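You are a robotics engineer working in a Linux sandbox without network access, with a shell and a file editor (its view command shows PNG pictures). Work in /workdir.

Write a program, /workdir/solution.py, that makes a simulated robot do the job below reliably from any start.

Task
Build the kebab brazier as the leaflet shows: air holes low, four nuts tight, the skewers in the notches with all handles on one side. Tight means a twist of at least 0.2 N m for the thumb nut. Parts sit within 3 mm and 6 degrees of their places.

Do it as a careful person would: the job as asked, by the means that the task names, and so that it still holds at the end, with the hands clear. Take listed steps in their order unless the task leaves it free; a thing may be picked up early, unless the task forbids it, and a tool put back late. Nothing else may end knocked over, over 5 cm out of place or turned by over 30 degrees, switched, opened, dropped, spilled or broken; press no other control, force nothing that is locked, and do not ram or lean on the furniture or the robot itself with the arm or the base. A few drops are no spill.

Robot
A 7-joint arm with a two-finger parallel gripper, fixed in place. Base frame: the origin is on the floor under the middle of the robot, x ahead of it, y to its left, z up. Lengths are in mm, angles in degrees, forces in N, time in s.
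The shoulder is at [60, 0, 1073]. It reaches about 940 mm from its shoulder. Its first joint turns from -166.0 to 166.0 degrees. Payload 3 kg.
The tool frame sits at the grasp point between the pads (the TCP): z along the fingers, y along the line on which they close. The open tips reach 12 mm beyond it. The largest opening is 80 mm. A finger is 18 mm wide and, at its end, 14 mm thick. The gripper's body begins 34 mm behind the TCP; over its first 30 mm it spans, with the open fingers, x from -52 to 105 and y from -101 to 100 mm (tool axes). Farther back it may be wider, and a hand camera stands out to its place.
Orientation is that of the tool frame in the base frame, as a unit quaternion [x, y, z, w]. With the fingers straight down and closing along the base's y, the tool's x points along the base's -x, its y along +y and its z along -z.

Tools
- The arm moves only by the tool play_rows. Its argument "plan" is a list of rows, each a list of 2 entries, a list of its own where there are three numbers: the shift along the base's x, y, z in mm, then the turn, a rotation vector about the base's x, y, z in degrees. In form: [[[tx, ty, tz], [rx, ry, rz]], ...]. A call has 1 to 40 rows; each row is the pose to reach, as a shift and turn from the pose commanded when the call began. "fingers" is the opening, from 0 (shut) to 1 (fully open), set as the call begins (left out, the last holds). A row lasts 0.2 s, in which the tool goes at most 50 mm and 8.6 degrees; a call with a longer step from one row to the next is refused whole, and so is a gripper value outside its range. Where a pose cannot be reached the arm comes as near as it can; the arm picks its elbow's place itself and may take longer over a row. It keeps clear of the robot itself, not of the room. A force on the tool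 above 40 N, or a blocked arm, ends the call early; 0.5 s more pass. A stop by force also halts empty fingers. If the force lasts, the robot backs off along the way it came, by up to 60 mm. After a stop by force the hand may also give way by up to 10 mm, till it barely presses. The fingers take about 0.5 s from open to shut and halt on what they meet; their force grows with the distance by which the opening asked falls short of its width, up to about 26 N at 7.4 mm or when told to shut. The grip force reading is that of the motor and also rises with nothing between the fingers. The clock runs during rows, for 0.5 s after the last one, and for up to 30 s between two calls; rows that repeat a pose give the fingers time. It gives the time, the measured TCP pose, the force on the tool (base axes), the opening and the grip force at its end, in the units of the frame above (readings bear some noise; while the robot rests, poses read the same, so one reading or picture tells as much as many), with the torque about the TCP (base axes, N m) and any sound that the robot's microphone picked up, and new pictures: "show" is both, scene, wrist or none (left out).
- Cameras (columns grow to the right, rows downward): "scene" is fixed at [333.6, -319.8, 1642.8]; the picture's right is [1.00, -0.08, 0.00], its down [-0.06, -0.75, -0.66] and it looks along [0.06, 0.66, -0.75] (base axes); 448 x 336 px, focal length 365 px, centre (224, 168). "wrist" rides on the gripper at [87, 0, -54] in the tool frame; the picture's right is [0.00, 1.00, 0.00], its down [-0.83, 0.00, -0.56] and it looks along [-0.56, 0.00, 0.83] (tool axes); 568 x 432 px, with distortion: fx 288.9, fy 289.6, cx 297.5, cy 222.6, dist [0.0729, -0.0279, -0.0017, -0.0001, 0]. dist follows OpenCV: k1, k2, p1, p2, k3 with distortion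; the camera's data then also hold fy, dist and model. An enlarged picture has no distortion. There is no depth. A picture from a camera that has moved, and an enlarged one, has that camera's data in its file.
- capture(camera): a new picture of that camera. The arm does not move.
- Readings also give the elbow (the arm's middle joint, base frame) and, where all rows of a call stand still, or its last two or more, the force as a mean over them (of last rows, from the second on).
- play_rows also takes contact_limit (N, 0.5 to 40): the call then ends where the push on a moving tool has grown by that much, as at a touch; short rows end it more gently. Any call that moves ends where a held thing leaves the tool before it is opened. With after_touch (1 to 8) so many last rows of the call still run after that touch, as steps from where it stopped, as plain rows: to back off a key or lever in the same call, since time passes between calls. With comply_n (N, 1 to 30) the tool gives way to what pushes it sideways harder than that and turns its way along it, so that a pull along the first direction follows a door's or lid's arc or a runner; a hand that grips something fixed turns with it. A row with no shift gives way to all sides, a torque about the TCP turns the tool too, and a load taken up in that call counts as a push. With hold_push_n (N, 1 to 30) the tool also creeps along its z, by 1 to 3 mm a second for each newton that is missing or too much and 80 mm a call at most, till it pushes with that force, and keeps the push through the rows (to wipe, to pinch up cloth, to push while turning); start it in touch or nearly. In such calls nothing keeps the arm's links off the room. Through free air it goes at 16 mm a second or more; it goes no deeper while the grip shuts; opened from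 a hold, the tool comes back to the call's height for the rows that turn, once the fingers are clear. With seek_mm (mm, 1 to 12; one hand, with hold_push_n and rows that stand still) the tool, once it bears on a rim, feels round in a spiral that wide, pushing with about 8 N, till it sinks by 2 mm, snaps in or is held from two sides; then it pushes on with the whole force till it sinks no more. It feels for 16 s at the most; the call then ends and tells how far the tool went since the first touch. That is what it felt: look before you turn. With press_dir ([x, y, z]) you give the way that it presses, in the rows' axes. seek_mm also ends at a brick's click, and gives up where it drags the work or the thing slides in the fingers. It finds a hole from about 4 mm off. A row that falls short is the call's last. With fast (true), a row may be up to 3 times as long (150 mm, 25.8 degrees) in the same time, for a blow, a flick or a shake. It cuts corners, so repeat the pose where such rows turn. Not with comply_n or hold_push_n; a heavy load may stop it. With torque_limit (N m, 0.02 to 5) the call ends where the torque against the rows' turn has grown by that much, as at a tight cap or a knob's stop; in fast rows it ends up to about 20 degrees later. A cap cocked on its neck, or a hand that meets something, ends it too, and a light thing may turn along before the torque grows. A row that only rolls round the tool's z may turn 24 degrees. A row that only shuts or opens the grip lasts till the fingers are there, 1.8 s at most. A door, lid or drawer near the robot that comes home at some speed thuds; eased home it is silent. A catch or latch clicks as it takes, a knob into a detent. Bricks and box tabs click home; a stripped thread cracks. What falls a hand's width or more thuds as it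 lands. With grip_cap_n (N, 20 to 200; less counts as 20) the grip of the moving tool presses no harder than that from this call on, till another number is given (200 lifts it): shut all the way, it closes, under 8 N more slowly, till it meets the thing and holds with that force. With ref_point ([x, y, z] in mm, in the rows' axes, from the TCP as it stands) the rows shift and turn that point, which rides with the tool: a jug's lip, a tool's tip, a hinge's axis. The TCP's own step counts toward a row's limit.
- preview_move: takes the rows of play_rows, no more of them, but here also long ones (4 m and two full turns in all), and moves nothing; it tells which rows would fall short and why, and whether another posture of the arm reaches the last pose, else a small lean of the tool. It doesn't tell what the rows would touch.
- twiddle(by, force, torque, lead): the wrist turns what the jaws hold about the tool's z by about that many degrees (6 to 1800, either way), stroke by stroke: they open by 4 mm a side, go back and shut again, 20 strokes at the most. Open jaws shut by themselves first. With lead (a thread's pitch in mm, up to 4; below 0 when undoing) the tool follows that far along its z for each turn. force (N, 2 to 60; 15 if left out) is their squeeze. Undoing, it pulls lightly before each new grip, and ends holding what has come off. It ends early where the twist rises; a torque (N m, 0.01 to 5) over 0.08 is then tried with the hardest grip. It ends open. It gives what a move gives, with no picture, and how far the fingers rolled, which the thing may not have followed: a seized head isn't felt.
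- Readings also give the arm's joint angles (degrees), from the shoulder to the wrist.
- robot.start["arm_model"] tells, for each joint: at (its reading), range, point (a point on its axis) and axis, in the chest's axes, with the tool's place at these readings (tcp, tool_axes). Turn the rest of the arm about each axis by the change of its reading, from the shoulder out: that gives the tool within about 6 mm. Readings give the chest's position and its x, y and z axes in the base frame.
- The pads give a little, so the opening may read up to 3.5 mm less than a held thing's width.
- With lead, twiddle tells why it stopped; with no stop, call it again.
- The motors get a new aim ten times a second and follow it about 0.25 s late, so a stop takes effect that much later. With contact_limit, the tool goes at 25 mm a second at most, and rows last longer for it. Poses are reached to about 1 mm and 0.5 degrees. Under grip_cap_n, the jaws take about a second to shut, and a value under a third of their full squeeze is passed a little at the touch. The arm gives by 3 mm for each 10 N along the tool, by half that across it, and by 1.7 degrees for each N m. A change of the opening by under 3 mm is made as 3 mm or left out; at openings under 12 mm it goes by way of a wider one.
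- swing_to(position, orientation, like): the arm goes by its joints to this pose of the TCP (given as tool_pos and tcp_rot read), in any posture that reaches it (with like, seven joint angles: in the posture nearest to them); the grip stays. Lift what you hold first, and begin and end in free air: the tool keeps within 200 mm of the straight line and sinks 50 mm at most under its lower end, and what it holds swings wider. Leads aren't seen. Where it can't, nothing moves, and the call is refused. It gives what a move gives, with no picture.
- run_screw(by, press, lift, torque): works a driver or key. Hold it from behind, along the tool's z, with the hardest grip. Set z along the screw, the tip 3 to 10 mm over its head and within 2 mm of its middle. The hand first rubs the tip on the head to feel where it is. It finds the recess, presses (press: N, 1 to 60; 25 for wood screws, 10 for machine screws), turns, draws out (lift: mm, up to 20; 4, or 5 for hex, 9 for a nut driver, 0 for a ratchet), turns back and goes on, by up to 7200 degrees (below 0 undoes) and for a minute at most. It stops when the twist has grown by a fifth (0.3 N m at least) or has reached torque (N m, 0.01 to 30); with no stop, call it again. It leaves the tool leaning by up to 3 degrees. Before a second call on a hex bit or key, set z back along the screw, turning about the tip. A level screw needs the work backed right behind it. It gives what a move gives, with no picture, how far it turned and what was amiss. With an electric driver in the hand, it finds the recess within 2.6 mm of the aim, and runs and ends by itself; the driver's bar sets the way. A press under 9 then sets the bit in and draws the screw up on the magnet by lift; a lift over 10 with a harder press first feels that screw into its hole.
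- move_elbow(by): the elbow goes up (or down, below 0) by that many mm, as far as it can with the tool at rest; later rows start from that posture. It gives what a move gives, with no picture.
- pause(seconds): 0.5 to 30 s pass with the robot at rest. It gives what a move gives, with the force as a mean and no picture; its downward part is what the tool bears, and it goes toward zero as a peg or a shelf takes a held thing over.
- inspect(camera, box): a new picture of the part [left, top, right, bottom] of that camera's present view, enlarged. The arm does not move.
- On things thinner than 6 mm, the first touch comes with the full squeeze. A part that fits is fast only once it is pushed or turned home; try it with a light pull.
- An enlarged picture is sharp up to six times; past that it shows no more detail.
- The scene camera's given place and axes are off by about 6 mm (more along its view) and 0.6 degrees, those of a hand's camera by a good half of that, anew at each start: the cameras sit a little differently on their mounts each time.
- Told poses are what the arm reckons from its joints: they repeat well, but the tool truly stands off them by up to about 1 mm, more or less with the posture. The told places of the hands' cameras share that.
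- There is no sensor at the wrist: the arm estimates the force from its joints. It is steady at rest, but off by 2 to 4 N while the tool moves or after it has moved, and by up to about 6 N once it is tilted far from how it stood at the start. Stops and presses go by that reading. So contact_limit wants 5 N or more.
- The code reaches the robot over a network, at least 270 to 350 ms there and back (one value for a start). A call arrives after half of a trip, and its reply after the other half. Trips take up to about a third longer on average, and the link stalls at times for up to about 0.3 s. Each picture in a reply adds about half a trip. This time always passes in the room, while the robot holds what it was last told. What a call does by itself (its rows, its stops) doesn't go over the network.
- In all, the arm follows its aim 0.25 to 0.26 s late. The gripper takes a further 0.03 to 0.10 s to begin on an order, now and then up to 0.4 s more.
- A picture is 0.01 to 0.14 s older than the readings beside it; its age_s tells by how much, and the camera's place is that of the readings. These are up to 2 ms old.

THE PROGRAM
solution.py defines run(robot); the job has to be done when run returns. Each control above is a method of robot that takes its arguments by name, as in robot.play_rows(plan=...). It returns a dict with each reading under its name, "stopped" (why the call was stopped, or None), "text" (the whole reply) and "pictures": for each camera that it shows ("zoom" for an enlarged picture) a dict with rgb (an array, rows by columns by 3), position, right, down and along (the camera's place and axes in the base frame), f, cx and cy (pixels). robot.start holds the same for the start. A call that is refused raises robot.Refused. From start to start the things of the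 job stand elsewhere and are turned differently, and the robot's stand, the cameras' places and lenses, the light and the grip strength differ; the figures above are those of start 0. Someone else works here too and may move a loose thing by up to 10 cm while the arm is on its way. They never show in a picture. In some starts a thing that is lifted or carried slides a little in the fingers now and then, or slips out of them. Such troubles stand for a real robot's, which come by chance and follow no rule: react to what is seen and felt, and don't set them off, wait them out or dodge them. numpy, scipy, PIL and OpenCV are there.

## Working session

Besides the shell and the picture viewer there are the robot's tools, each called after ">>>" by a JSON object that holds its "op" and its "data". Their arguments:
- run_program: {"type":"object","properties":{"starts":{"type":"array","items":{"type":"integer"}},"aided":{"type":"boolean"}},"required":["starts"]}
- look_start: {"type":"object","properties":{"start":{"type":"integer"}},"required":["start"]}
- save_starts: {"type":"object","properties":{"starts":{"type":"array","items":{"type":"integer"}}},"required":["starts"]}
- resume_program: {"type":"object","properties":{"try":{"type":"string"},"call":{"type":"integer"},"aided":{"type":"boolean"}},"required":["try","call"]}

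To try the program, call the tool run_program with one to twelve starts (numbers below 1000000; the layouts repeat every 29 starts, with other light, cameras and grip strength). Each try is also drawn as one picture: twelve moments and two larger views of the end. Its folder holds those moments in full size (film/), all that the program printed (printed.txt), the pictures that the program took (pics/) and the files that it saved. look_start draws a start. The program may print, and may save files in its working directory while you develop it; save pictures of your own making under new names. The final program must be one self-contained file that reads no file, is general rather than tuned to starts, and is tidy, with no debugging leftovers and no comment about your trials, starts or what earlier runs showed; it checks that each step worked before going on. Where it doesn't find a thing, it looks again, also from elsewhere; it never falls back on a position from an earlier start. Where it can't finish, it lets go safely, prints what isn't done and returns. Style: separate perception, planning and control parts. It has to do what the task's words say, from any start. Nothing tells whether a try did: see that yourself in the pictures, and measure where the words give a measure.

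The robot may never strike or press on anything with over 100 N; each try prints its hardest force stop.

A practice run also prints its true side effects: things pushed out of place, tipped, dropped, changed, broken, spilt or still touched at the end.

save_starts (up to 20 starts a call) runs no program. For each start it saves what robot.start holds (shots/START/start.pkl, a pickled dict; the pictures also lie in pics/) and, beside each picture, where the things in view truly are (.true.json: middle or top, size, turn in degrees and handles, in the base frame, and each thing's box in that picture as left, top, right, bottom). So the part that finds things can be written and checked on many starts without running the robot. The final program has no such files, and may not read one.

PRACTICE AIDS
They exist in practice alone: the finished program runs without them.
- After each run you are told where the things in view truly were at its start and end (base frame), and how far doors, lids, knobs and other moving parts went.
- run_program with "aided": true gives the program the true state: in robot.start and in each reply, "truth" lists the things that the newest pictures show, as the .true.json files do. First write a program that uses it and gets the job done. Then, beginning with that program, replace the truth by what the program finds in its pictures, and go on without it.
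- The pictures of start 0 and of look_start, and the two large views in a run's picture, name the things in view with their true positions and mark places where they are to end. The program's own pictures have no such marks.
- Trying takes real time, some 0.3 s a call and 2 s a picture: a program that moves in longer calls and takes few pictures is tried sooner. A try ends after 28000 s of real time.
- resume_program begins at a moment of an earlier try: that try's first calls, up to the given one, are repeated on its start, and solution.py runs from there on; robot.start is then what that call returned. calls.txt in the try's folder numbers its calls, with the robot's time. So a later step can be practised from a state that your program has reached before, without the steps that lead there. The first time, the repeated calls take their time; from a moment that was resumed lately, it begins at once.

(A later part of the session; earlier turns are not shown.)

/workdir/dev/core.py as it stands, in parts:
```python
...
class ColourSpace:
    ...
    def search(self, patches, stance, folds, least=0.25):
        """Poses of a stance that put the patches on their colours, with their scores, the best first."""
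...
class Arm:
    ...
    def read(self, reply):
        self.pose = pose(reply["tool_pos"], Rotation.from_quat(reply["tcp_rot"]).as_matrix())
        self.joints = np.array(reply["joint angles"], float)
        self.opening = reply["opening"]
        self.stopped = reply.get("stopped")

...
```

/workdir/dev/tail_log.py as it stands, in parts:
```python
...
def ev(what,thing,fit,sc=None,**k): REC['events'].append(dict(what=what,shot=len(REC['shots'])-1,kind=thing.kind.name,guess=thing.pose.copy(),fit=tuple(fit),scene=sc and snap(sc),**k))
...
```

>>> {"op": "run_program", "data": {"starts": [0,3,7,10,11,15,18,12], "aided": true}}

```text
start 0: the program ran to its end; ended at 799 s after 447 calls; force stops 0; side effects: none; picture: runs/027_start0/film.png
truly, at the start (base frame, mm): corner post middle [287.0, 336.0, 771.0], turned -158.0 degrees; corner post middle [423.0, 654.0, 771.0], turned -127.0 degrees; corner post middle [183.0, 349.0, 771.0], turned -143.0 degrees; corner post middle [464.0, 529.0, 771.0], turned 22.0 degrees; long plate middle [212.0, 778.0, 775.0], turned -50.0 degrees; short plate middle [139.0, 800.0, 775.0], turned -50.0 degrees; notched rail middle [4.0, 521.0, 749.0], turned -48.0 degrees; long plate middle [244.0, 805.0, 775.0], turned -50.0 degrees; short plate middle [222.0, 702.0, 775.0], turned -50.0 degrees; notched rail middle [51.0, 549.0, 749.0], turned -47.0 degrees; coal grate middle [103.0, 623.0, 766.0], turned -36.0 degrees; short skewer middle [498.0, 275.0, 764.0], turned -46.0 degrees; short skewer middle [696.0, 111.0, 746.0], turned -28.0 degrees; short skewer middle [592.0, 257.0, 764.0], turned -47.0 degrees; short skewer middle [623.0, 225.0, 764.0], turned -47.0 degrees; short skewer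 middle [653.0, 193.0, 764.0], turned -47.0 degrees
truly, at the end (base frame, mm): corner post middle [423.0, 330.0, 789.0], turned -135.0 degrees; corner post middle [337.0, 571.0, 789.0], turned 135.0 degrees; corner post middle [260.0, 492.0, 789.0], turned -135.0 degrees; corner post middle [501.0, 408.0, 789.0], turned 45.0 degrees; long plate middle [342.0, 411.0, 788.0], turned -45.0 degrees; short plate middle [298.0, 531.0, 788.0], turned 45.0 degrees; notched rail middle [341.0, 411.0, 829.0], turned -45.0 degrees; long plate middle [419.0, 490.0, 788.0], turned -45.0 degrees; short plate middle [461.0, 369.0, 788.0], turned 45.0 degrees; notched rail middle [419.0, 490.0, 829.0], turned -45.0 degrees; coal grate middle [380.0, 451.0, 784.0], turned -45.0 degrees; short skewer middle [311.0, 488.0, 829.0], turned -45.0 degrees; short skewer middle [418.0, 381.0, 829.0], turned -45.0 degrees; short skewer middle [338.0, 462.0, 829.0], turned -45.0 degrees; short skewer middle [365.0, 435.0, 829.0], turned -45.0 degrees; short skewer middle [392.0, 407.0, 829.0], turned -44.0 degrees

start 3: the program ran to its end; ended at 2228 s after 833 calls; force stops 0; side effects: none; picture: runs/027_start3/film.png
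truly, at the start (base frame, mm): corner post middle [105.0, 503.0, 771.0], turned 134.0 degrees; corner post middle [385.0, 354.0, 771.0], turned 38.0 degrees; corner post middle [531.0, 156.0, 771.0], turned -106.0 degrees; corner post middle [393.0, 430.0, 771.0], turned 93.0 degrees; long plate middle [359.0, 748.0, 775.0], turned -53.0 degrees; short plate middle [287.0, 773.0, 775.0], turned -53.0 degrees; notched rail middle [123.0, 553.0, 749.0], turned -42.0 degrees; long plate middle [392.0, 774.0, 775.0], turned -53.0 degrees; short plate middle [364.0, 672.0, 775.0], turned -53.0 degrees; notched rail middle [222.0, 529.0, 749.0], turned -49.0 degrees; coal grate middle [300.0, 612.0, 766.0], turned 131.0 degrees; short skewer middle [792.0, 83.0, 746.0], turned 124.0 degrees; short skewer middle [613.0, 294.0, 746.0], turned -34.0 degrees; short skewer middle [770.0, 316.0, 764.0], turned -53.0 degrees; short skewer middle [756.0, 198.0, 764.0], turned -45.0 degrees; short skewer middle [787.0, 167.0, 764.0], turned -45.0 degrees
truly, at the end (base frame, mm): corner post middle [402.0, 494.0, 789.0], turned 44.0 degrees; corner post middle [479.0, 573.0, 789.0], turned -135.0 degrees; corner post middle [563.0, 332.0, 789.0], turned -44.0 degrees; corner post middle [642.0, 410.0, 789.0], turned 135.0 degrees; long plate middle [483.0, 413.0, 788.0], turned -45.0 degrees; short plate middle [440.0, 534.0, 788.0], turned 45.0 degrees; notched rail middle [226.0, 587.0, 749.0], turned -45.0 degrees; long plate middle [560.0, 492.0, 788.0], turned -45.0 degrees; short plate middle [604.0, 371.0, 788.0], turned -135.0 degrees; notched rail middle [561.0, 491.0, 829.0], turned -45.0 degrees; coal grate middle [522.0, 453.0, 784.0], turned 135.0 degrees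; short skewer middle [792.0, 83.0, 746.0], turned 124.0 degrees; short skewer middle [613.0, 294.0, 746.0], turned -34.0 degrees; short skewer middle [770.0, 316.0, 764.0], turned -53.0 degrees; short skewer middle [756.0, 198.0, 764.0], turned -45.0 degrees; short skewer middle [787.0, 167.0, 764.0], turned -45.0 degrees
Not done: the rail does not go in

start 7: the program ran to its end; ended at 822 s after 491 calls; force stops 0; side effects: none; picture: runs/027_start7/film.png
truly, at the start (base frame, mm): corner post middle [122.0, 743.0, 771.0], turned -62.0 degrees; corner post middle [444.0, 221.0, 771.0], turned 30.0 degrees; corner post middle [409.0, 351.0, 771.0], turned -118.0 degrees; corner post middle [490.0, 254.0, 771.0], turned 102.0 degrees; long plate middle [371.0, 701.0, 775.0], turned -55.0 degrees; short plate middle [300.0, 729.0, 775.0], turned -55.0 degrees; notched rail middle [102.0, 535.0, 749.0], turned 138.0 degrees; long plate middle [405.0, 725.0, 775.0], turned -55.0 degrees; short plate middle [374.0, 625.0, 775.0], turned -55.0 degrees; notched rail middle [164.0, 565.0, 749.0], turned -49.0 degrees; coal grate middle [253.0, 611.0, 766.0], turned -42.0 degrees; short skewer middle [719.0, 312.0, 764.0], turned -52.0 degrees; short skewer middle [865.0, 128.0, 746.0], turned -41.0 degrees; short skewer middle [774.0, 243.0, 764.0], turned -52.0 degrees; short skewer middle [803.0, 308.0, 766.0], turned 127.0 degrees; short skewer middle [844.0, 221.0, 764.0], turned 122.0 degrees
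truly, at the end (base frame, mm): corner post middle [563.0, 331.0, 789.0], turned -135.0 degrees; corner post middle [641.0, 409.0, 789.0], turned -46.0 degrees; corner post middle [479.0, 572.0, 789.0], turned -46.0 degrees; corner post middle [401.0, 494.0, 789.0], turned 45.0 degrees; long plate middle [482.0, 414.0, 788.0], turned -45.0 degrees; short plate middle [441.0, 534.0, 788.0], turned -135.0 degrees; notched rail middle [482.0, 413.0, 829.0], turned 135.0 degrees; long plate middle [560.0, 490.0, 788.0], turned -45.0 degrees; short plate middle [603.0, 370.0, 788.0], turned -135.0 degrees; notched rail middle [561.0, 490.0, 829.0], turned -45.0 degrees; coal grate middle [522.0, 452.0, 784.0], turned -45.0 degrees; short skewer middle [478.0, 463.0, 829.0], turned -46.0 degrees; short skewer middle [505.0, 435.0, 829.0], turned -45.0 degrees; short skewer middle [452.0, 489.0, 829.0], turned -45.0 degrees; short skewer middle [532.0, 408.0, 829.0], turned -45.0 degrees; short skewer middle [559.0, 381.0, 829.0], turned -45.0 degrees

start 10: the program ran to its end; ended at 800 s after 468 calls; force stops 0; side effects: none; picture: runs/027_start10/film.png
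truly, at the start (base frame, mm): corner post middle [457.0, 560.0, 771.0], turned 115.0 degrees; corner post middle [656.0, 512.0, 771.0], turned -118.0 degrees; corner post middle [502.0, 288.0, 771.0], turned -165.0 degrees; corner post middle [680.0, 473.0, 771.0], turned 61.0 degrees; long plate middle [386.0, 709.0, 775.0], turned -50.0 degrees; short plate middle [313.0, 731.0, 775.0], turned -50.0 degrees; notched rail middle [273.0, 383.0, 749.0], turned 139.0 degrees; long plate middle [418.0, 736.0, 775.0], turned -50.0 degrees; short plate middle [395.0, 633.0, 775.0], turned -50.0 degrees; notched rail middle [227.0, 510.0, 749.0], turned -45.0 degrees; coal grate middle [285.0, 559.0, 766.0], turned -49.0 degrees; short skewer middle [850.0, 217.0, 766.0], turned 144.0 degrees; short skewer middle [740.0, 224.0, 764.0], turned -41.0 degrees; short skewer middle [792.0, 13.0, 746.0], turned 131.0 degrees; short skewer middle [639.0, 260.0, 746.0], turned -49.0 degrees; short skewer middle [840.0, 138.0, 764.0], turned -41.0 degrees
truly, at the end (base frame, mm): corner post middle [516.0, 536.0, 789.0], turned -46.0 degrees; corner post middle [599.0, 295.0, 789.0], turned -136.0 degrees; corner post middle [677.0, 372.0, 789.0], turned -45.0 degrees; long plate middle [519.0, 378.0, 788.0], turned -45.0 degrees; short plate middle [476.0, 497.0, 788.0], turned 44.0 degrees; notched rail middle [597.0, 454.0, 829.0], turned 135.0 degrees; long plate middle [596.0, 454.0, 788.0], turned -46.0 degrees; short plate middle [639.0, 334.0, 788.0], turned -136.0 degrees; notched rail middle [518.0, 377.0, 829.0], turned -45.0 degrees; coal grate middle [558.0, 416.0, 784.0], turned -45.0 degrees; short skewer middle [569.0, 373.0, 829.0], turned -45.0 degrees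; short skewer middle [488.0, 454.0, 829.0], turned -45.0 degrees; short skewer middle [595.0, 346.0, 829.0], turned -45.0 degrees; short skewer middle [515.0, 427.0, 829.0], turned -46.0 degrees; short skewer middle [542.0, 400.0, 829.0], turned -45.0 degrees; thumb nut middle [677.0, 372.0, 846.0], turned 91.0 degrees

start 11: the program ran to its end; ended at 828 s after 499 calls; force stops 0; side effects: none; picture: runs/027_start11/film.png
truly, at the start (base frame, mm): corner post middle [409.0, 271.0, 771.0], turned 82.0 degrees; corner post middle [524.0, 172.0, 771.0], turned -107.0 degrees; corner post middle [451.0, 643.0, 771.0], turned 103.0 degrees; corner post middle [678.0, 482.0, 771.0], turned 85.0 degrees; long plate middle [326.0, 748.0, 775.0], turned -24.0 degrees; short plate middle [251.0, 736.0, 775.0], turned -24.0 degrees; notched rail middle [143.0, 533.0, 749.0], turned -47.0 degrees; long plate middle [343.0, 787.0, 775.0], turned -24.0 degrees; short plate middle [368.0, 684.0, 775.0], turned -24.0 degrees; notched rail middle [188.0, 558.0, 749.0], turned -48.0 degrees; coal grate middle [240.0, 615.0, 766.0], turned -45.0 degrees; short skewer middle [698.0, 345.0, 764.0], turned -55.0 degrees; short skewer middle [786.0, 297.0, 764.0], turned 128.0 degrees; short skewer middle [789.0, 85.0, 746.0], turned -58.0 degrees; short skewer middle [774.0, 237.0, 764.0], turned -55.0 degrees; short skewer middle [799.0, 201.0, 764.0], turned -55.0 degrees
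truly, at the end (base frame, mm): corner post middle [565.0, 331.0, 789.0], turned -46.0 degrees; corner post middle [402.0, 494.0, 789.0], turned 135.0 degrees; corner post middle [479.0, 572.0, 789.0], turned 45.0 degrees; corner post middle [642.0, 410.0, 789.0], turned 135.0 degrees; long plate middle [483.0, 413.0, 788.0], turned -45.0 degrees; short plate middle [440.0, 533.0, 788.0], turned 45.0 degrees; notched rail middle [482.0, 413.0, 829.0], turned -45.0 degrees; long plate middle [560.0, 491.0, 788.0], turned -45.0 degrees; short plate middle [604.0, 371.0, 788.0], turned -135.0 degrees; notched rail middle [561.0, 490.0, 829.0], turned -45.0 degrees; coal grate middle [522.0, 452.0, 784.0], turned -45.0 degrees; short skewer middle [559.0, 381.0, 829.0], turned -45.0 degrees; short skewer middle [505.0, 434.0, 829.0], turned -45.0 degrees; short skewer middle [533.0, 409.0, 829.0], turned -45.0 degrees; short skewer middle [452.0, 489.0, 829.0], turned -45.0 degrees; short skewer middle [479.0, 462.0, 829.0], turned -45.0 degrees

start 15: the program ran to its end; ended at 713 s after 391 calls; force stops 0; side effects: none; picture: runs/027_start15/film.png
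truly, at the start (base frame, mm): corner post middle [666.0, 585.0, 771.0], turned 39.0 degrees; corner post middle [652.0, 539.0, 771.0], turned 25.0 degrees; corner post middle [504.0, 366.0, 771.0], turned 0.0 degrees; corner post middle [496.0, 281.0, 771.0], turned 128.0 degrees; long plate middle [409.0, 735.0, 775.0], turned -22.0 degrees; short plate middle [334.0, 720.0, 775.0], turned -22.0 degrees; notched rail middle [180.0, 546.0, 749.0], turned -37.0 degrees; long plate middle [425.0, 774.0, 775.0], turned -22.0 degrees; short plate middle [452.0, 672.0, 775.0], turned -22.0 degrees; notched rail middle [230.0, 577.0, 749.0], turned -44.0 degrees; coal grate middle [253.0, 663.0, 766.0], turned -44.0 degrees; short skewer middle [678.0, 354.0, 764.0], turned -42.0 degrees; short skewer middle [711.0, 325.0, 764.0], turned -42.0 degrees; short skewer middle [744.0, 295.0, 764.0], turned -42.0 degrees; short skewer middle [777.0, 266.0, 764.0], turned -42.0 degrees; short skewer middle [856.0, 98.0, 746.0], turned -67.0 degrees
truly, at the end (base frame, mm): corner post middle [678.0, 444.0, 789.0], turned 135.0 degrees; corner post middle [437.0, 529.0, 789.0], turned -135.0 degrees; corner post middle [515.0, 607.0, 789.0], turned -45.0 degrees; corner post middle [600.0, 367.0, 789.0], turned 135.0 degrees; long plate middle [519.0, 448.0, 788.0], turned -45.0 degrees; short plate middle [476.0, 569.0, 788.0], turned -135.0 degrees; notched rail middle [518.0, 449.0, 829.0], turned -45.0 degrees; long plate middle [596.0, 526.0, 788.0], turned 135.0 degrees; short plate middle [639.0, 405.0, 788.0], turned 45.0 degrees; notched rail middle [597.0, 525.0, 829.0], turned -45.0 degrees; coal grate middle [558.0, 488.0, 784.0], turned -45.0 degrees; short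 skewer middle [678.0, 354.0, 764.0], turned -42.0 degrees; short skewer middle [711.0, 325.0, 764.0], turned -42.0 degrees; short skewer middle [744.0, 295.0, 764.0], turned -42.0 degrees; short skewer middle [777.0, 266.0, 764.0], turned -42.0 degrees; short skewer middle [856.0, 98.0, 746.0], turned -67.0 degrees
Not done: no nut can be taken

start 18: the program ran to its end; ended at 922 s after 535 calls; force stops 0; side effects: none; picture: runs/027_start18/film.png
truly, at the start (base frame, mm): corner post middle [475.0, 769.0, 771.0], turned 8.0 degrees; corner post middle [620.0, 626.0, 771.0], turned 62.0 degrees; corner post middle [421.0, 583.0, 771.0], turned -104.0 degrees; corner post middle [505.0, 266.0, 771.0], turned 51.0 degrees; long plate middle [361.0, 746.0, 775.0], turned -45.0 degrees; short plate middle [286.0, 762.0, 775.0], turned -45.0 degrees; notched rail middle [168.0, 545.0, 749.0], turned -46.0 degrees; long plate middle [391.0, 775.0, 775.0], turned -45.0 degrees; short plate middle [376.0, 671.0, 775.0], turned -45.0 degrees; notched rail middle [214.0, 608.0, 749.0], turned -45.0 degrees; coal grate middle [275.0, 648.0, 766.0], turned -44.0 degrees; short skewer middle [706.0, 373.0, 764.0], turned -56.0 degrees; short skewer middle [730.0, 337.0, 764.0], turned -56.0 degrees; short skewer middle [755.0, 300.0, 764.0], turned -56.0 degrees; short skewer middle [780.0, 264.0, 764.0], turned -56.0 degrees; short skewer middle [803.0, 130.0, 746.0], turned -86.0 degrees
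truly, at the end (base frame, mm): corner post middle [514.0, 607.0, 789.0], turned -135.0 degrees; corner post middle [677.0, 445.0, 789.0], turned 135.0 degrees; corner post middle [437.0, 528.0, 789.0], turned -135.0 degrees; corner post middle [600.0, 366.0, 789.0], turned 45.0 degrees; long plate middle [519.0, 448.0, 788.0], turned -45.0 degrees; short plate middle [475.0, 567.0, 788.0], turned 45.0 degrees; notched rail middle [519.0, 447.0, 829.0], turned -45.0 degrees; long plate middle [596.0, 526.0, 788.0], turned -45.0 degrees; short plate middle [639.0, 406.0, 788.0], turned -134.0 degrees; notched rail middle [596.0, 526.0, 829.0], turned -45.0 degrees; coal grate middle [550.0, 495.0, 784.0], turned -45.0 degrees; short skewer middle [514.0, 496.0, 829.0], turned -44.0 degrees; short skewer middle [488.0, 525.0, 829.0], turned -45.0 degrees; short skewer middle [540.0, 470.0, 829.0], turned -45.0 degrees; short skewer middle [568.0, 444.0, 829.0], turned -45.0 degrees; short skewer middle [596.0, 418.0, 829.0], turned -45.0 degrees

start 12: the program ran to its end; ended at 859 s after 509 calls; force stops 0; side effects: none; picture: runs/027_start12/film.png
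truly, at the start (base frame, mm): corner post middle [449.0, 347.0, 771.0], turned -144.0 degrees; corner post middle [598.0, 647.0, 771.0], turned -10.0 degrees; corner post middle [481.0, 388.0, 771.0], turned 21.0 degrees; corner post middle [355.0, 519.0, 771.0], turned 173.0 degrees; long plate middle [396.0, 726.0, 775.0], turned -55.0 degrees; short plate middle [326.0, 755.0, 775.0], turned -55.0 degrees; notched rail middle [182.0, 549.0, 749.0], turned -40.0 degrees; long plate middle [431.0, 750.0, 775.0], turned -55.0 degrees; short plate middle [398.0, 650.0, 775.0], turned -55.0 degrees; notched rail middle [217.0, 592.0, 749.0], turned -45.0 degrees; coal grate middle [265.0, 656.0, 766.0], turned -41.0 degrees; short skewer middle [728.0, 389.0, 764.0], turned -58.0 degrees; short skewer middle [752.0, 352.0, 764.0], turned -58.0 degrees; short skewer middle [775.0, 314.0, 764.0], turned -58.0 degrees; short skewer middle [838.0, 157.0, 746.0], turned 62.0 degrees; short skewer middle [626.0, 141.0, 746.0], turned 41.0 degrees
truly, at the end (base frame, mm): corner post middle [599.0, 366.0, 789.0], turned 135.0 degrees; corner post middle [514.0, 607.0, 789.0], turned 45.0 degrees; corner post middle [678.0, 444.0, 789.0], turned -45.0 degrees; corner post middle [437.0, 529.0, 789.0], turned -44.0 degrees; long plate middle [519.0, 448.0, 788.0], turned -45.0 degrees; short plate middle [475.0, 568.0, 788.0], turned 45.0 degrees; notched rail middle [519.0, 448.0, 829.0], turned -45.0 degrees; long plate middle [596.0, 527.0, 788.0], turned -45.0 degrees; short plate middle [639.0, 406.0, 788.0], turned -136.0 degrees; notched rail middle [596.0, 525.0, 829.0], turned -45.0 degrees; coal grate middle [557.0, 487.0, 784.0], turned -45.0 degrees;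 short skewer middle [542.0, 470.0, 829.0], turned -45.0 degrees; short skewer middle [566.0, 441.0, 829.0], turned -45.0 degrees; short skewer middle [487.0, 524.0, 829.0], turned -45.0 degrees; short skewer middle [594.0, 416.0, 829.0], turned -45.0 degrees; short skewer middle [515.0, 497.0, 829.0], turned -45.0 degrees
```

```bash
cd /workdir; cat > dev/sum.py <<'E'
import sys,glob,re
for d in sorted(glob.glob('/workdir/runs/%s_start*'%sys.argv[1])):
    if len(sys.argv)>2 and d.split('start')[-1] not in sys.argv[2:]: continue
    L=open(d+'/out.txt').read().split('\n'); print('==',d.split('/')[-1],[l for l in L if 'END' in l]); blocks=[[]]
    for l in L:
        if 'PLAN' in l: blocks.append([])
        blocks[-1].append(l)
    for b in blocks:
        n=sum(' lower ' in l for l in b); plate='plate' in (b[0] if b else ''); ev=[]
        for l in b:
            if 'SETBACK' in l: ev.append(re.sub(r'\s+',' ',l)[:90])
            elif '  T ' in l or 'Error' in l or 'missing [\'' in l: ev.append(re.sub(r'\s+',' ',l)[:110])
            elif 'feel' in l: ev.append('feel'+l.split('feel')[1][:22])
            elif 'STOP' in l and 'held thing' not in l: ev.append(re.sub(r'\s+',' ',l)[:90])
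        if ev or n>(2 if plate else 1) or (b and '-> None' in b[0]) or (b and '-> rack' in b[0]):
            print(' ',re.sub(r'\s+',' ',b[0])[:95],'| gaps',[re.search(r'gap (\S+)',l).group(1) for l in b if ' lower ' in l],*ev)
E
python3 dev/sum.py 027 | cut -c1-420
```

```text
== 027_start0 [' 798 END cpu 36']
   414 PLAN #227 rail [-302. -163. 0.] -> base [-0. 55. 80.] (x0 z20 y0 r0 p0) cost 2 open 26.0 1 | gaps ['18.2']  447 STOP play_rows stopped in row 3: it sank and bears again, or is held from two sides;  feel [-1.3, 1.2, -7.2]  it
   450 PLAN #248 rail [-315. -217. 0.] -> base [ -0. -55. 80.] (x0 z20 y0 r0 p0) cost 2 open 26.0 | gaps ['18.6']  482 STOP play_rows stopped in row 3: it sank and bears again, or is held from two sides;  feel [-1.7, -0.6, -7.2]  i
   485 PLAN #269 nut [ 101. -140. 0.] -> base [-115. 55. 86.] (x0 z26 y0 r0 p0) cost 0 open 46.0  | gaps ['12.2']  530 STOP play_rows stopped in row 3: it sank and bears again, or is held from two sides;  feel [-0.7, -0.6, -0.7]  i
   533 PLAN #290 nut [ 163. -139. 0.] -> base [115. 55. 86.] (x0 z26 y0 r0 p0) cost 0 open 46.0 3 | gaps ['12.5']  576 STOP play_rows stopped in row 3: it sank and bears again, or is held from two sides;  feel [0.0, 0.1, -0.4]  it 
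   608 PLAN #331 nut [ 264. -170. 0.] -> base [115. -55. 86.] (x0 z26 y0 r0 p0) cost 0 open 46.0  | gaps ['13.4']  640 STOP play_rows stopped in row 3: it sank and bears again, or is held from two sides;  feel [-2.2, 1.3, -5.9]  it
== 027_start10 [' 800 END cpu 36']
   179 PLAN #99 post [-172. 30. 0.] -> base [-115. 55. 18.] (x0 z55 y0 r0 p-13) cost 5 open 32.0  | gaps ['79.2'] feel [-1.0, -0.9, -79.7] 
   296 PLAN #164 short plate [-267. 38. 5.] -> base [115. 0. 18.] (x0 z56 y0 r0 p0) cost 1 open 2 | gaps ['2.9', '16.8', '0.2']
   407 PLAN #229 rail [-177. -224. 0.] -> base [-0. 55. 80.] (x0 z20 y0 r0 p0) cost 2 open 26.0 1 | gaps ['18.8']  438 STOP play_rows stopped in row 3: it sank and bears again, or is held from two sides;  feel [-1.9, 0.7, -16.0]  i
   441 PLAN #250 rail [-300. -167. 0.] -> base [ 0. -55. 80.] (x0 z20 y0 r0 p0) cost 2 open 26.0  | gaps ['19.2']  473 STOP play_rows stopped in row 3: it sank and bears again, or is held from two sides;  feel [-2.1, 0.8, -19.2]  i
   505 PLAN #291 nut [ 215. -155. 0.] -> base [-115. -55. 86.] (x0 z26 y0 r0 p0) cost 0 open 46.0 | gaps ['10.2']  540 STOP play_rows stopped in row 3: it sank and bears again, or is held from two sides;  feel [-0.1, 0.0, -0.3]  it
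   543 PLAN #312 nut [ 342. -113. 0.] -> base [115. 55. 86.] (x0 z26 y0 r0 p0) cost 0 open 46.0 3 | gaps ['10.8']  577 STOP play_rows stopped in row 3: it sank and bears again, or is held from two sides;  feel [-0.7, -1.8, -0.2]  i
   581 PLAN #333 nut [ 296. -220. 0.] -> base [115. -55. 86.] (x0 z26 y0 r0 p0) cost 0 open 46.0  | gaps ['12.9']  611 STOP play_rows stopped in row 3: it sank and bears again, or is held from two sides;  feel [-1.5, -2.1, -6.0]  i
   705 PLAN #411 skewer [348. 65. 26.] -> base [ 38. -24. 89.] (x45 z6 y0 r0 p-6) cost 19 open 25 | gaps ['0.8']  737 SETBACK #430 the skewer lies off its place None
== 027_start11 [' 827 END cpu 43']
   214 PLAN #119 long plate [-348. 71. 5.] -> rack [-341. 53. 5.] (x0 z38 y0 r0 p0) cost 14 open  | gaps []
   307 PLAN #174 short plate [-265. 38. 5.] -> base [115. 0. 18.] (x0 z56 y0 r0 p0) cost 1 open 2 | gaps ['-3.1', '2.9', '57.4', '-0.4']
   459 PLAN #265 rail [-326. -210. 0.] -> base [ 0. -55. 80.] (x0 z20 y0 r0 p0) cost 2 open 26.0  | gaps ['9.1']  491 STOP play_rows stopped in row 3: it sank and bears again, or is held from two sides;  feel [-2.0, 0.7, -7.3]  it
   583 PLAN #346 nut [ 27. -114. 0.] -> None [ 331. -191. 0.] (x0 z28 y0 r0 p-21) cost 5 open 46. | gaps ['0.3']
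   772 PLAN #461 skewer [200. 49. 24.] -> base [ 76. -24. 89.] (x45 z6 y180 r0 p0) cost 16 open 2 | gaps ['0.5']  801 SETBACK #480 the skewer lies off its place None
== 027_start12 [' 858 END cpu 45']
   58 PLAN #39 skewer [190. 52. 24.] -> None [ 381. -113. 6.] (x-70 z6 y0 r0 p0) cost 10 open 26. | gaps ['-0.0']
   116 PLAN #57 post [ 16. -123. 0.] -> base [115. 55. 18.] (x0 z55 y0 r0 p13) cost 5 open 42.0 3 | gaps []  132 SETBACK #66 the post slipped out [480.7 387.9 793.2]  156 missing [] T corner post [449. 347. 771.] yaw -144.0 tilt 0  T corner post [483. 387. 771.] yaw 20.0 tilt 0  T corner post [355. 519. 771.] yaw 173.0 tilt 0
   334 PLAN #182 long plate [-274. 96. 5.] -> base [ 0. 55. 18.] (x27 z54 y0 r0 p-6) cost 10 open | gaps []  348 SETBACK #191 the long plate slipped out [429.9 747.9 797.3]  371 missing [] T long plate [430. 747. 775.] yaw -55.0 tilt 5
   665 PLAN #391 nut [ 111. -224. 0.] -> base [115. -55. 86.] (x0 z26 y0 r0 p0) cost 0 open 46.0  | gaps ['12.0']  696 STOP play_rows stopped in row 3: it sank and bears again, or is held from two sides;  feel [-0.1, -0.1, -0.2]  i
== 027_start15 [' 712 END cpu 39']
   239 PLAN #122 long plate [-280. 70. 5.] -> rack [-264. 33. 5.] (x0 z50 y0 r0 p0) cost 33 open  | gaps []
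   300 PLAN #155 long plate [-280. 73. 5.] -> base [ 0. 55. 18.] (x27 z54 y0 r0 p0) cost 8 open 2 | gaps []  310 SETBACK #160 the long plate is not where it was [408.4 732.4 774.5]  338 missing [] T short plate [317. 679. 775.] yaw -23.0 tilt 5  T long plate [408. 730. 775.] yaw -23.0 tilt 7
   494 PLAN #260 rail [-296. -167. 0.] -> base [ 0. 55. 80.] (x0 z20 y0 r0 p0) cost 2 open 26.0 1 | gaps ['6.6', '-0.4']  529 STOP play_rows stopped in row 3: it sank and bears again, or is held from two sides;  feel [-1.5, -1.5, 0.0]  it
   573 PLAN #306 nut [ -11. -197. 0.] -> base [115. 55. 86.] (x0 z26 y0 r0 p0) cost 0 open 46.0 3 | gaps ['11.7']  606 STOP play_rows stopped in row 3: it sank and bears again, or is held from two sides;  feel [-0.1, -0.5, -4.5]  i
   672 PLAN #367 nut [ 159. -181. 0.] -> base [115. -55. 86.] (x0 z26 y0 r0 p0) cost 0 open 46.0  | gaps []  691 SETBACK #378 the nut slipped out [592.4 346.4 888. ]  712 missing ['nut'] 
== 027_start18 [' 921 END cpu 51']
   58 PLAN #39 skewer [228. 16. 24.] -> None [-257. -196. 6.] (x-70 z8 y180 r0 p21) cost 20 open  | gaps ['0.3']
   110 PLAN #57 skewer [185. 25. 24.] -> None [ 345. -121. 6.] (x-70 z8 y0 r0 p-21) cost 22 open  | gaps ['0.1']
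   252 PLAN #135 post [-257. 141. 0.] -> None [ 74. -222. 0.] (x0 z60 y45 r0 p26) cost 39 open 51 | gaps ['-0.4']
   293 PLAN #154 post [ 73. -222. 0.] -> base [-115. 55. 18.] (x0 z55 y0 r0 p-13) cost 5 open 42. | gaps ['79.2'] feel None 
   336 PLAN #175 long plate [-321. 44. 5.] -> rack [-322. 24. 5.] (x0 z51 y0 r0 p-13) cost 16 ope | gaps []
   536 PLAN #294 rail [-329. -157. 0.] -> base [ 0. 55. 80.] (x0 z20 y0 r0 p0) cost 2 open 26.0 1 | gaps ['19.1', '18.7']  570 STOP play_rows stopped in row 3: it sank and bears again, or is held from two sides;  feel [2.7, -2.5, -12.0]  i  582 STOP play_rows stopped in row 3: it sank and bears again, or is held from two sides;  feel [2.0, -1.7, -19.2]  i
   705 PLAN #401 nut [ 107. -121. 0.] -> None [ 158. -239. 0.] (x0 z27 y0 r0 p-13) cost 3 open 46 | gaps ['-0.5']
== 027_start3 ['2228 END cpu 82']
   184 PLAN #99 post [-332. -258. 0.] -> base [-115. -55. 18.] (x0 z55 y0 r0 p-13) cost 5 open 42 | gaps ['5.1', '83.7']  221 STOP play_rows stopped in row 3: it sank and bears again, or is held from two sides;  feel [1.1, 0.3, 0.0]  it s feel [1.0, -1.1, -80.1] 
   432 PLAN #234 rail [-267. -157. 0.] -> base [-0. 55. 80.] (x0 z20 y0 r0 p0) cost 2 open 26.0 1 | gaps ['6.5']  464 STOP play_rows stopped in row 3: it sank and bears again, or is held from two sides;  feel [-0.6, 0.6, -7.2]  it
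   467 PLAN #255 rail [-354. -209. 0.] -> base [ -0. -55. 80.] (x0 z20 y0 r0 p0) cost 2 open 26.0 | gaps []  485 SETBACK #266 the rail slipped out [307.9 516.3 886.2]  506 missing [] T notched rail [283. 530. 749.] yaw -45.0 tilt 0
   506 PLAN #279 rail [-224. -113. 0.] -> base [ -0. -55. 80.] (x0 z20 y0 r0 p0) cost 2 open 26.0 | gaps ['11.4', '10.0', '9.9', '10.3', '10.0', '10.0', '7.3'] feel [-2.2, 1.8, -1.4]  feel [-2.4, 2.4, 0.1]  feel [-1.8, 1.5, 0.0]  feel [-2.2, 1.8, 0.0]  feel [-1.8, 1.9, 0.0]  feel [-1.7, 2.2, 0.0]  feel [-1.6, -2.0, -3.7]   709 SETBACK #336 the rail does not go in [482.8 413.1 820.4]
   732 PLAN #350 rail [-224. -113. 0.] -> base [ -0. -55. 80.] (x0 z20 y0 r0 p0) cost 2 open 26.0 | gaps ['6.9', '6.2', '6.5', '6.1', '5.7', '5.5', '0.2'] feel [-2.2, 1.7, -0.2]  feel [-1.3, 2.4, -0.2]  feel [-1.7, 2.4, -0.2]  feel [-2.3, 2.2, -0.2]  feel [-2.4, 1.9, -0.2]  feel [-1.9, 1.5, -0.2]   921 SETBACK #406 the rail does not go in [482.8 413.1 820.4]
   944 PLAN #420 rail [-224. -113. 0.] -> base [ -0. -55. 80.] (x0 z20 y0 r0 p0) cost 2 open 26.0 | gaps ['12.2', '6.2', '6.4', '6.0', '5.9', '6.0', '0.8'] feel [-1.9, 1.9, -0.1]  feel [-2.1, 1.8, -0.2]  feel [-2.6, 1.2, -0.3]  feel [-1.9, 2.3, -0.1]  feel [-1.7, 2.3, -0.1]  feel [-2.0, 1.9, 0.0]  1132 SETBACK #476 the rail does not go in [482.8 413.1 820.4]
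  1155 PLAN #490 rail [-224. -113. 0.] -> base [ -0. -55. 80.] (x0 z20 y0 r0 p0) cost 2 open 26.0 | gaps ['6.3', '6.5', '6.1', '6.1', '6.0', '6.2', '0.9'] feel [-2.2, 1.9, -0.1]  feel [-2.6, 1.3, -0.1]  feel [-2.5, 1.9, -0.1]  feel [-1.8, 2.0, -0.1]  feel [-2.7, 1.3, 0.0]  feel [-2.0, 1.4, -0.1]  1342 SETBACK #546 the rail does not go in [482.8 413.1 820.4]
  1366 PLAN #560 rail [-224. -113. 0.] -> base [ -0. -55. 80.] (x0 z20 y0 r0 p0) cost 2 open 26.0 | gaps ['6.7', '6.6', '6.2', '6.1', '5.9', '5.9', '0.5'] feel [-2.3, 1.6, -0.2]  feel [-2.1, 2.3, -0.2]  feel [-2.2, 1.6, -0.2]  feel [-2.3, 2.0, -0.2]  feel [-1.8, 1.8, -0.2]  feel [-2.2, 1.9, -0.2]  1552 SETBACK #616 the rail does not go in [482.8 413.1 820.4]
  1576 PLAN #630 rail [-224. -113. 0.] -> base [ -0. -55. 80.] (x0 z20 y0 r0 p0) cost 2 open 26.0 | gaps ['6.7', '6.3', '6.0', '5.9', '5.8', '5.4', '-0.0'] feel [-2.2, 1.8, -0.2]  feel [-2.1, 1.9, -0.2]  feel [-2.4, 1.2, -0.2]  feel [-1.6, 1.2, -0.2]  feel [-1.9, 2.2, -0.3]  feel [-2.0, 1.5, -0.2]  1763 SETBACK #686 the rail does not go in [482.8 413.1 820.4]
  1786 PLAN #700 rail [-224. -113. 0.] -> base [ -0. -55. 80.] (x0 z20 y0 r0 p0) cost 2 open 26.0 | gaps ['7.8', '8.8', '9.5', '8.8', '9.5', '9.2', '8.8', '7.2'] feel [-2.7, 1.5, -0.1]  feel [-2.3, 2.1, -0.3]  feel [-2.4, 2.4, -0.2]  feel [-2.3, 1.6, -0.2]  feel [-1.4, 2.5, -0.3]  feel [-2.3, 1.9, -0.3]  feel [-1.6, 2.5, -2.7]  feel [-2.8, 1.8, -2.7]  2018 SETBACK #763 the rail does not go in [482.8 413.1 820.4]
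  2041 PLAN #777 rail [-224. -113. 0.] -> base [ -0. -55. 80.] (x0 z20 y0 r0 p0) cost 2 open 26.0 | gaps ['7.0', '7.0', '6.9', '6.9', '6.6', '6.5', '3.7'] feel [-1.8, 2.1, -0.4]  feel [-1.7, 2.5, -0.1]  feel [-2.0, 2.1, -0.2]  feel [-1.9, 2.0, -0.3]  feel [-2.7, 0.9, -0.5]  feel [-1.9, 1.7, -0.3] 
== 027_start7 [' 822 END cpu 37']
   106 PLAN #59 post [ 117. -163. 0.] -> base [-115. -55. 18.] (x0 z55 y0 r0 p-13) cost 5 open 42 | gaps ['79.1'] feel None 
   427 PLAN #248 rail [-356. -237. 0.] -> base [ -0. -55. 80.] (x0 z20 y0 r0 p0) cost 2 open 26.0 | gaps ['7.5']  458 STOP play_rows stopped in row 3: it sank and bears again, or is held from two sides;  feel [-1.3, 1.3, -7.2]  it
   461 PLAN #269 nut [ -77. -174. 0.] -> base [115. -55. 86.] (x0 z26 y0 r0 p0) cost 0 open 46.0  | gaps ['12.2']  496 STOP play_rows stopped in row 3: it sank and bears again, or is held from two sides;  feel [-1.2, -0.6, -0.2]  i
   527 PLAN #310 nut [ 29. 148. 0.] -> base [-115. 55. 86.] (x0 z26 y0 r0 p0) cost 5 open 46.0 39 | gaps ['12.3']  560 STOP play_rows stopped in row 3: it sank and bears again, or is held from two sides;  feel [-0.1, -0.1, -0.1]  i
   564 PLAN #331 nut [ 315. -180. 0.] -> base [115. 55. 86.] (x0 z26 y0 r0 p0) cost 0 open 46.0 3 | gaps ['13.0']  595 STOP play_rows stopped in row 3: it sank and bears again, or is held from two sides;  feel [-0.6, -1.3, -4.8]  i
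   658 PLAN #390 skewer [471. 14. 6.] -> base [ -0. -24. 89.] (x-70 z6 y180 r0 p-6) cost 5 open 3 | gaps []  674 SETBACK #399 the skewer slipped out [865.4 127.4 768.2]  697 missing [] T short skewer [864. 129. 746.] yaw -41.0 tilt 9  T short skewer [803. 308. 766.] yaw 127.0 tilt 9  T short skewer [844. 221. 764.] yaw 122.0 tilt 0
   728 PLAN #432 skewer [301. 97. 26.] -> base [ 38. -24. 89.] (x45 z6 y0 r0 p-6) cost 15 open 25 | gaps ['0.2']  760 SETBACK #451 the skewer lies off its place None
```

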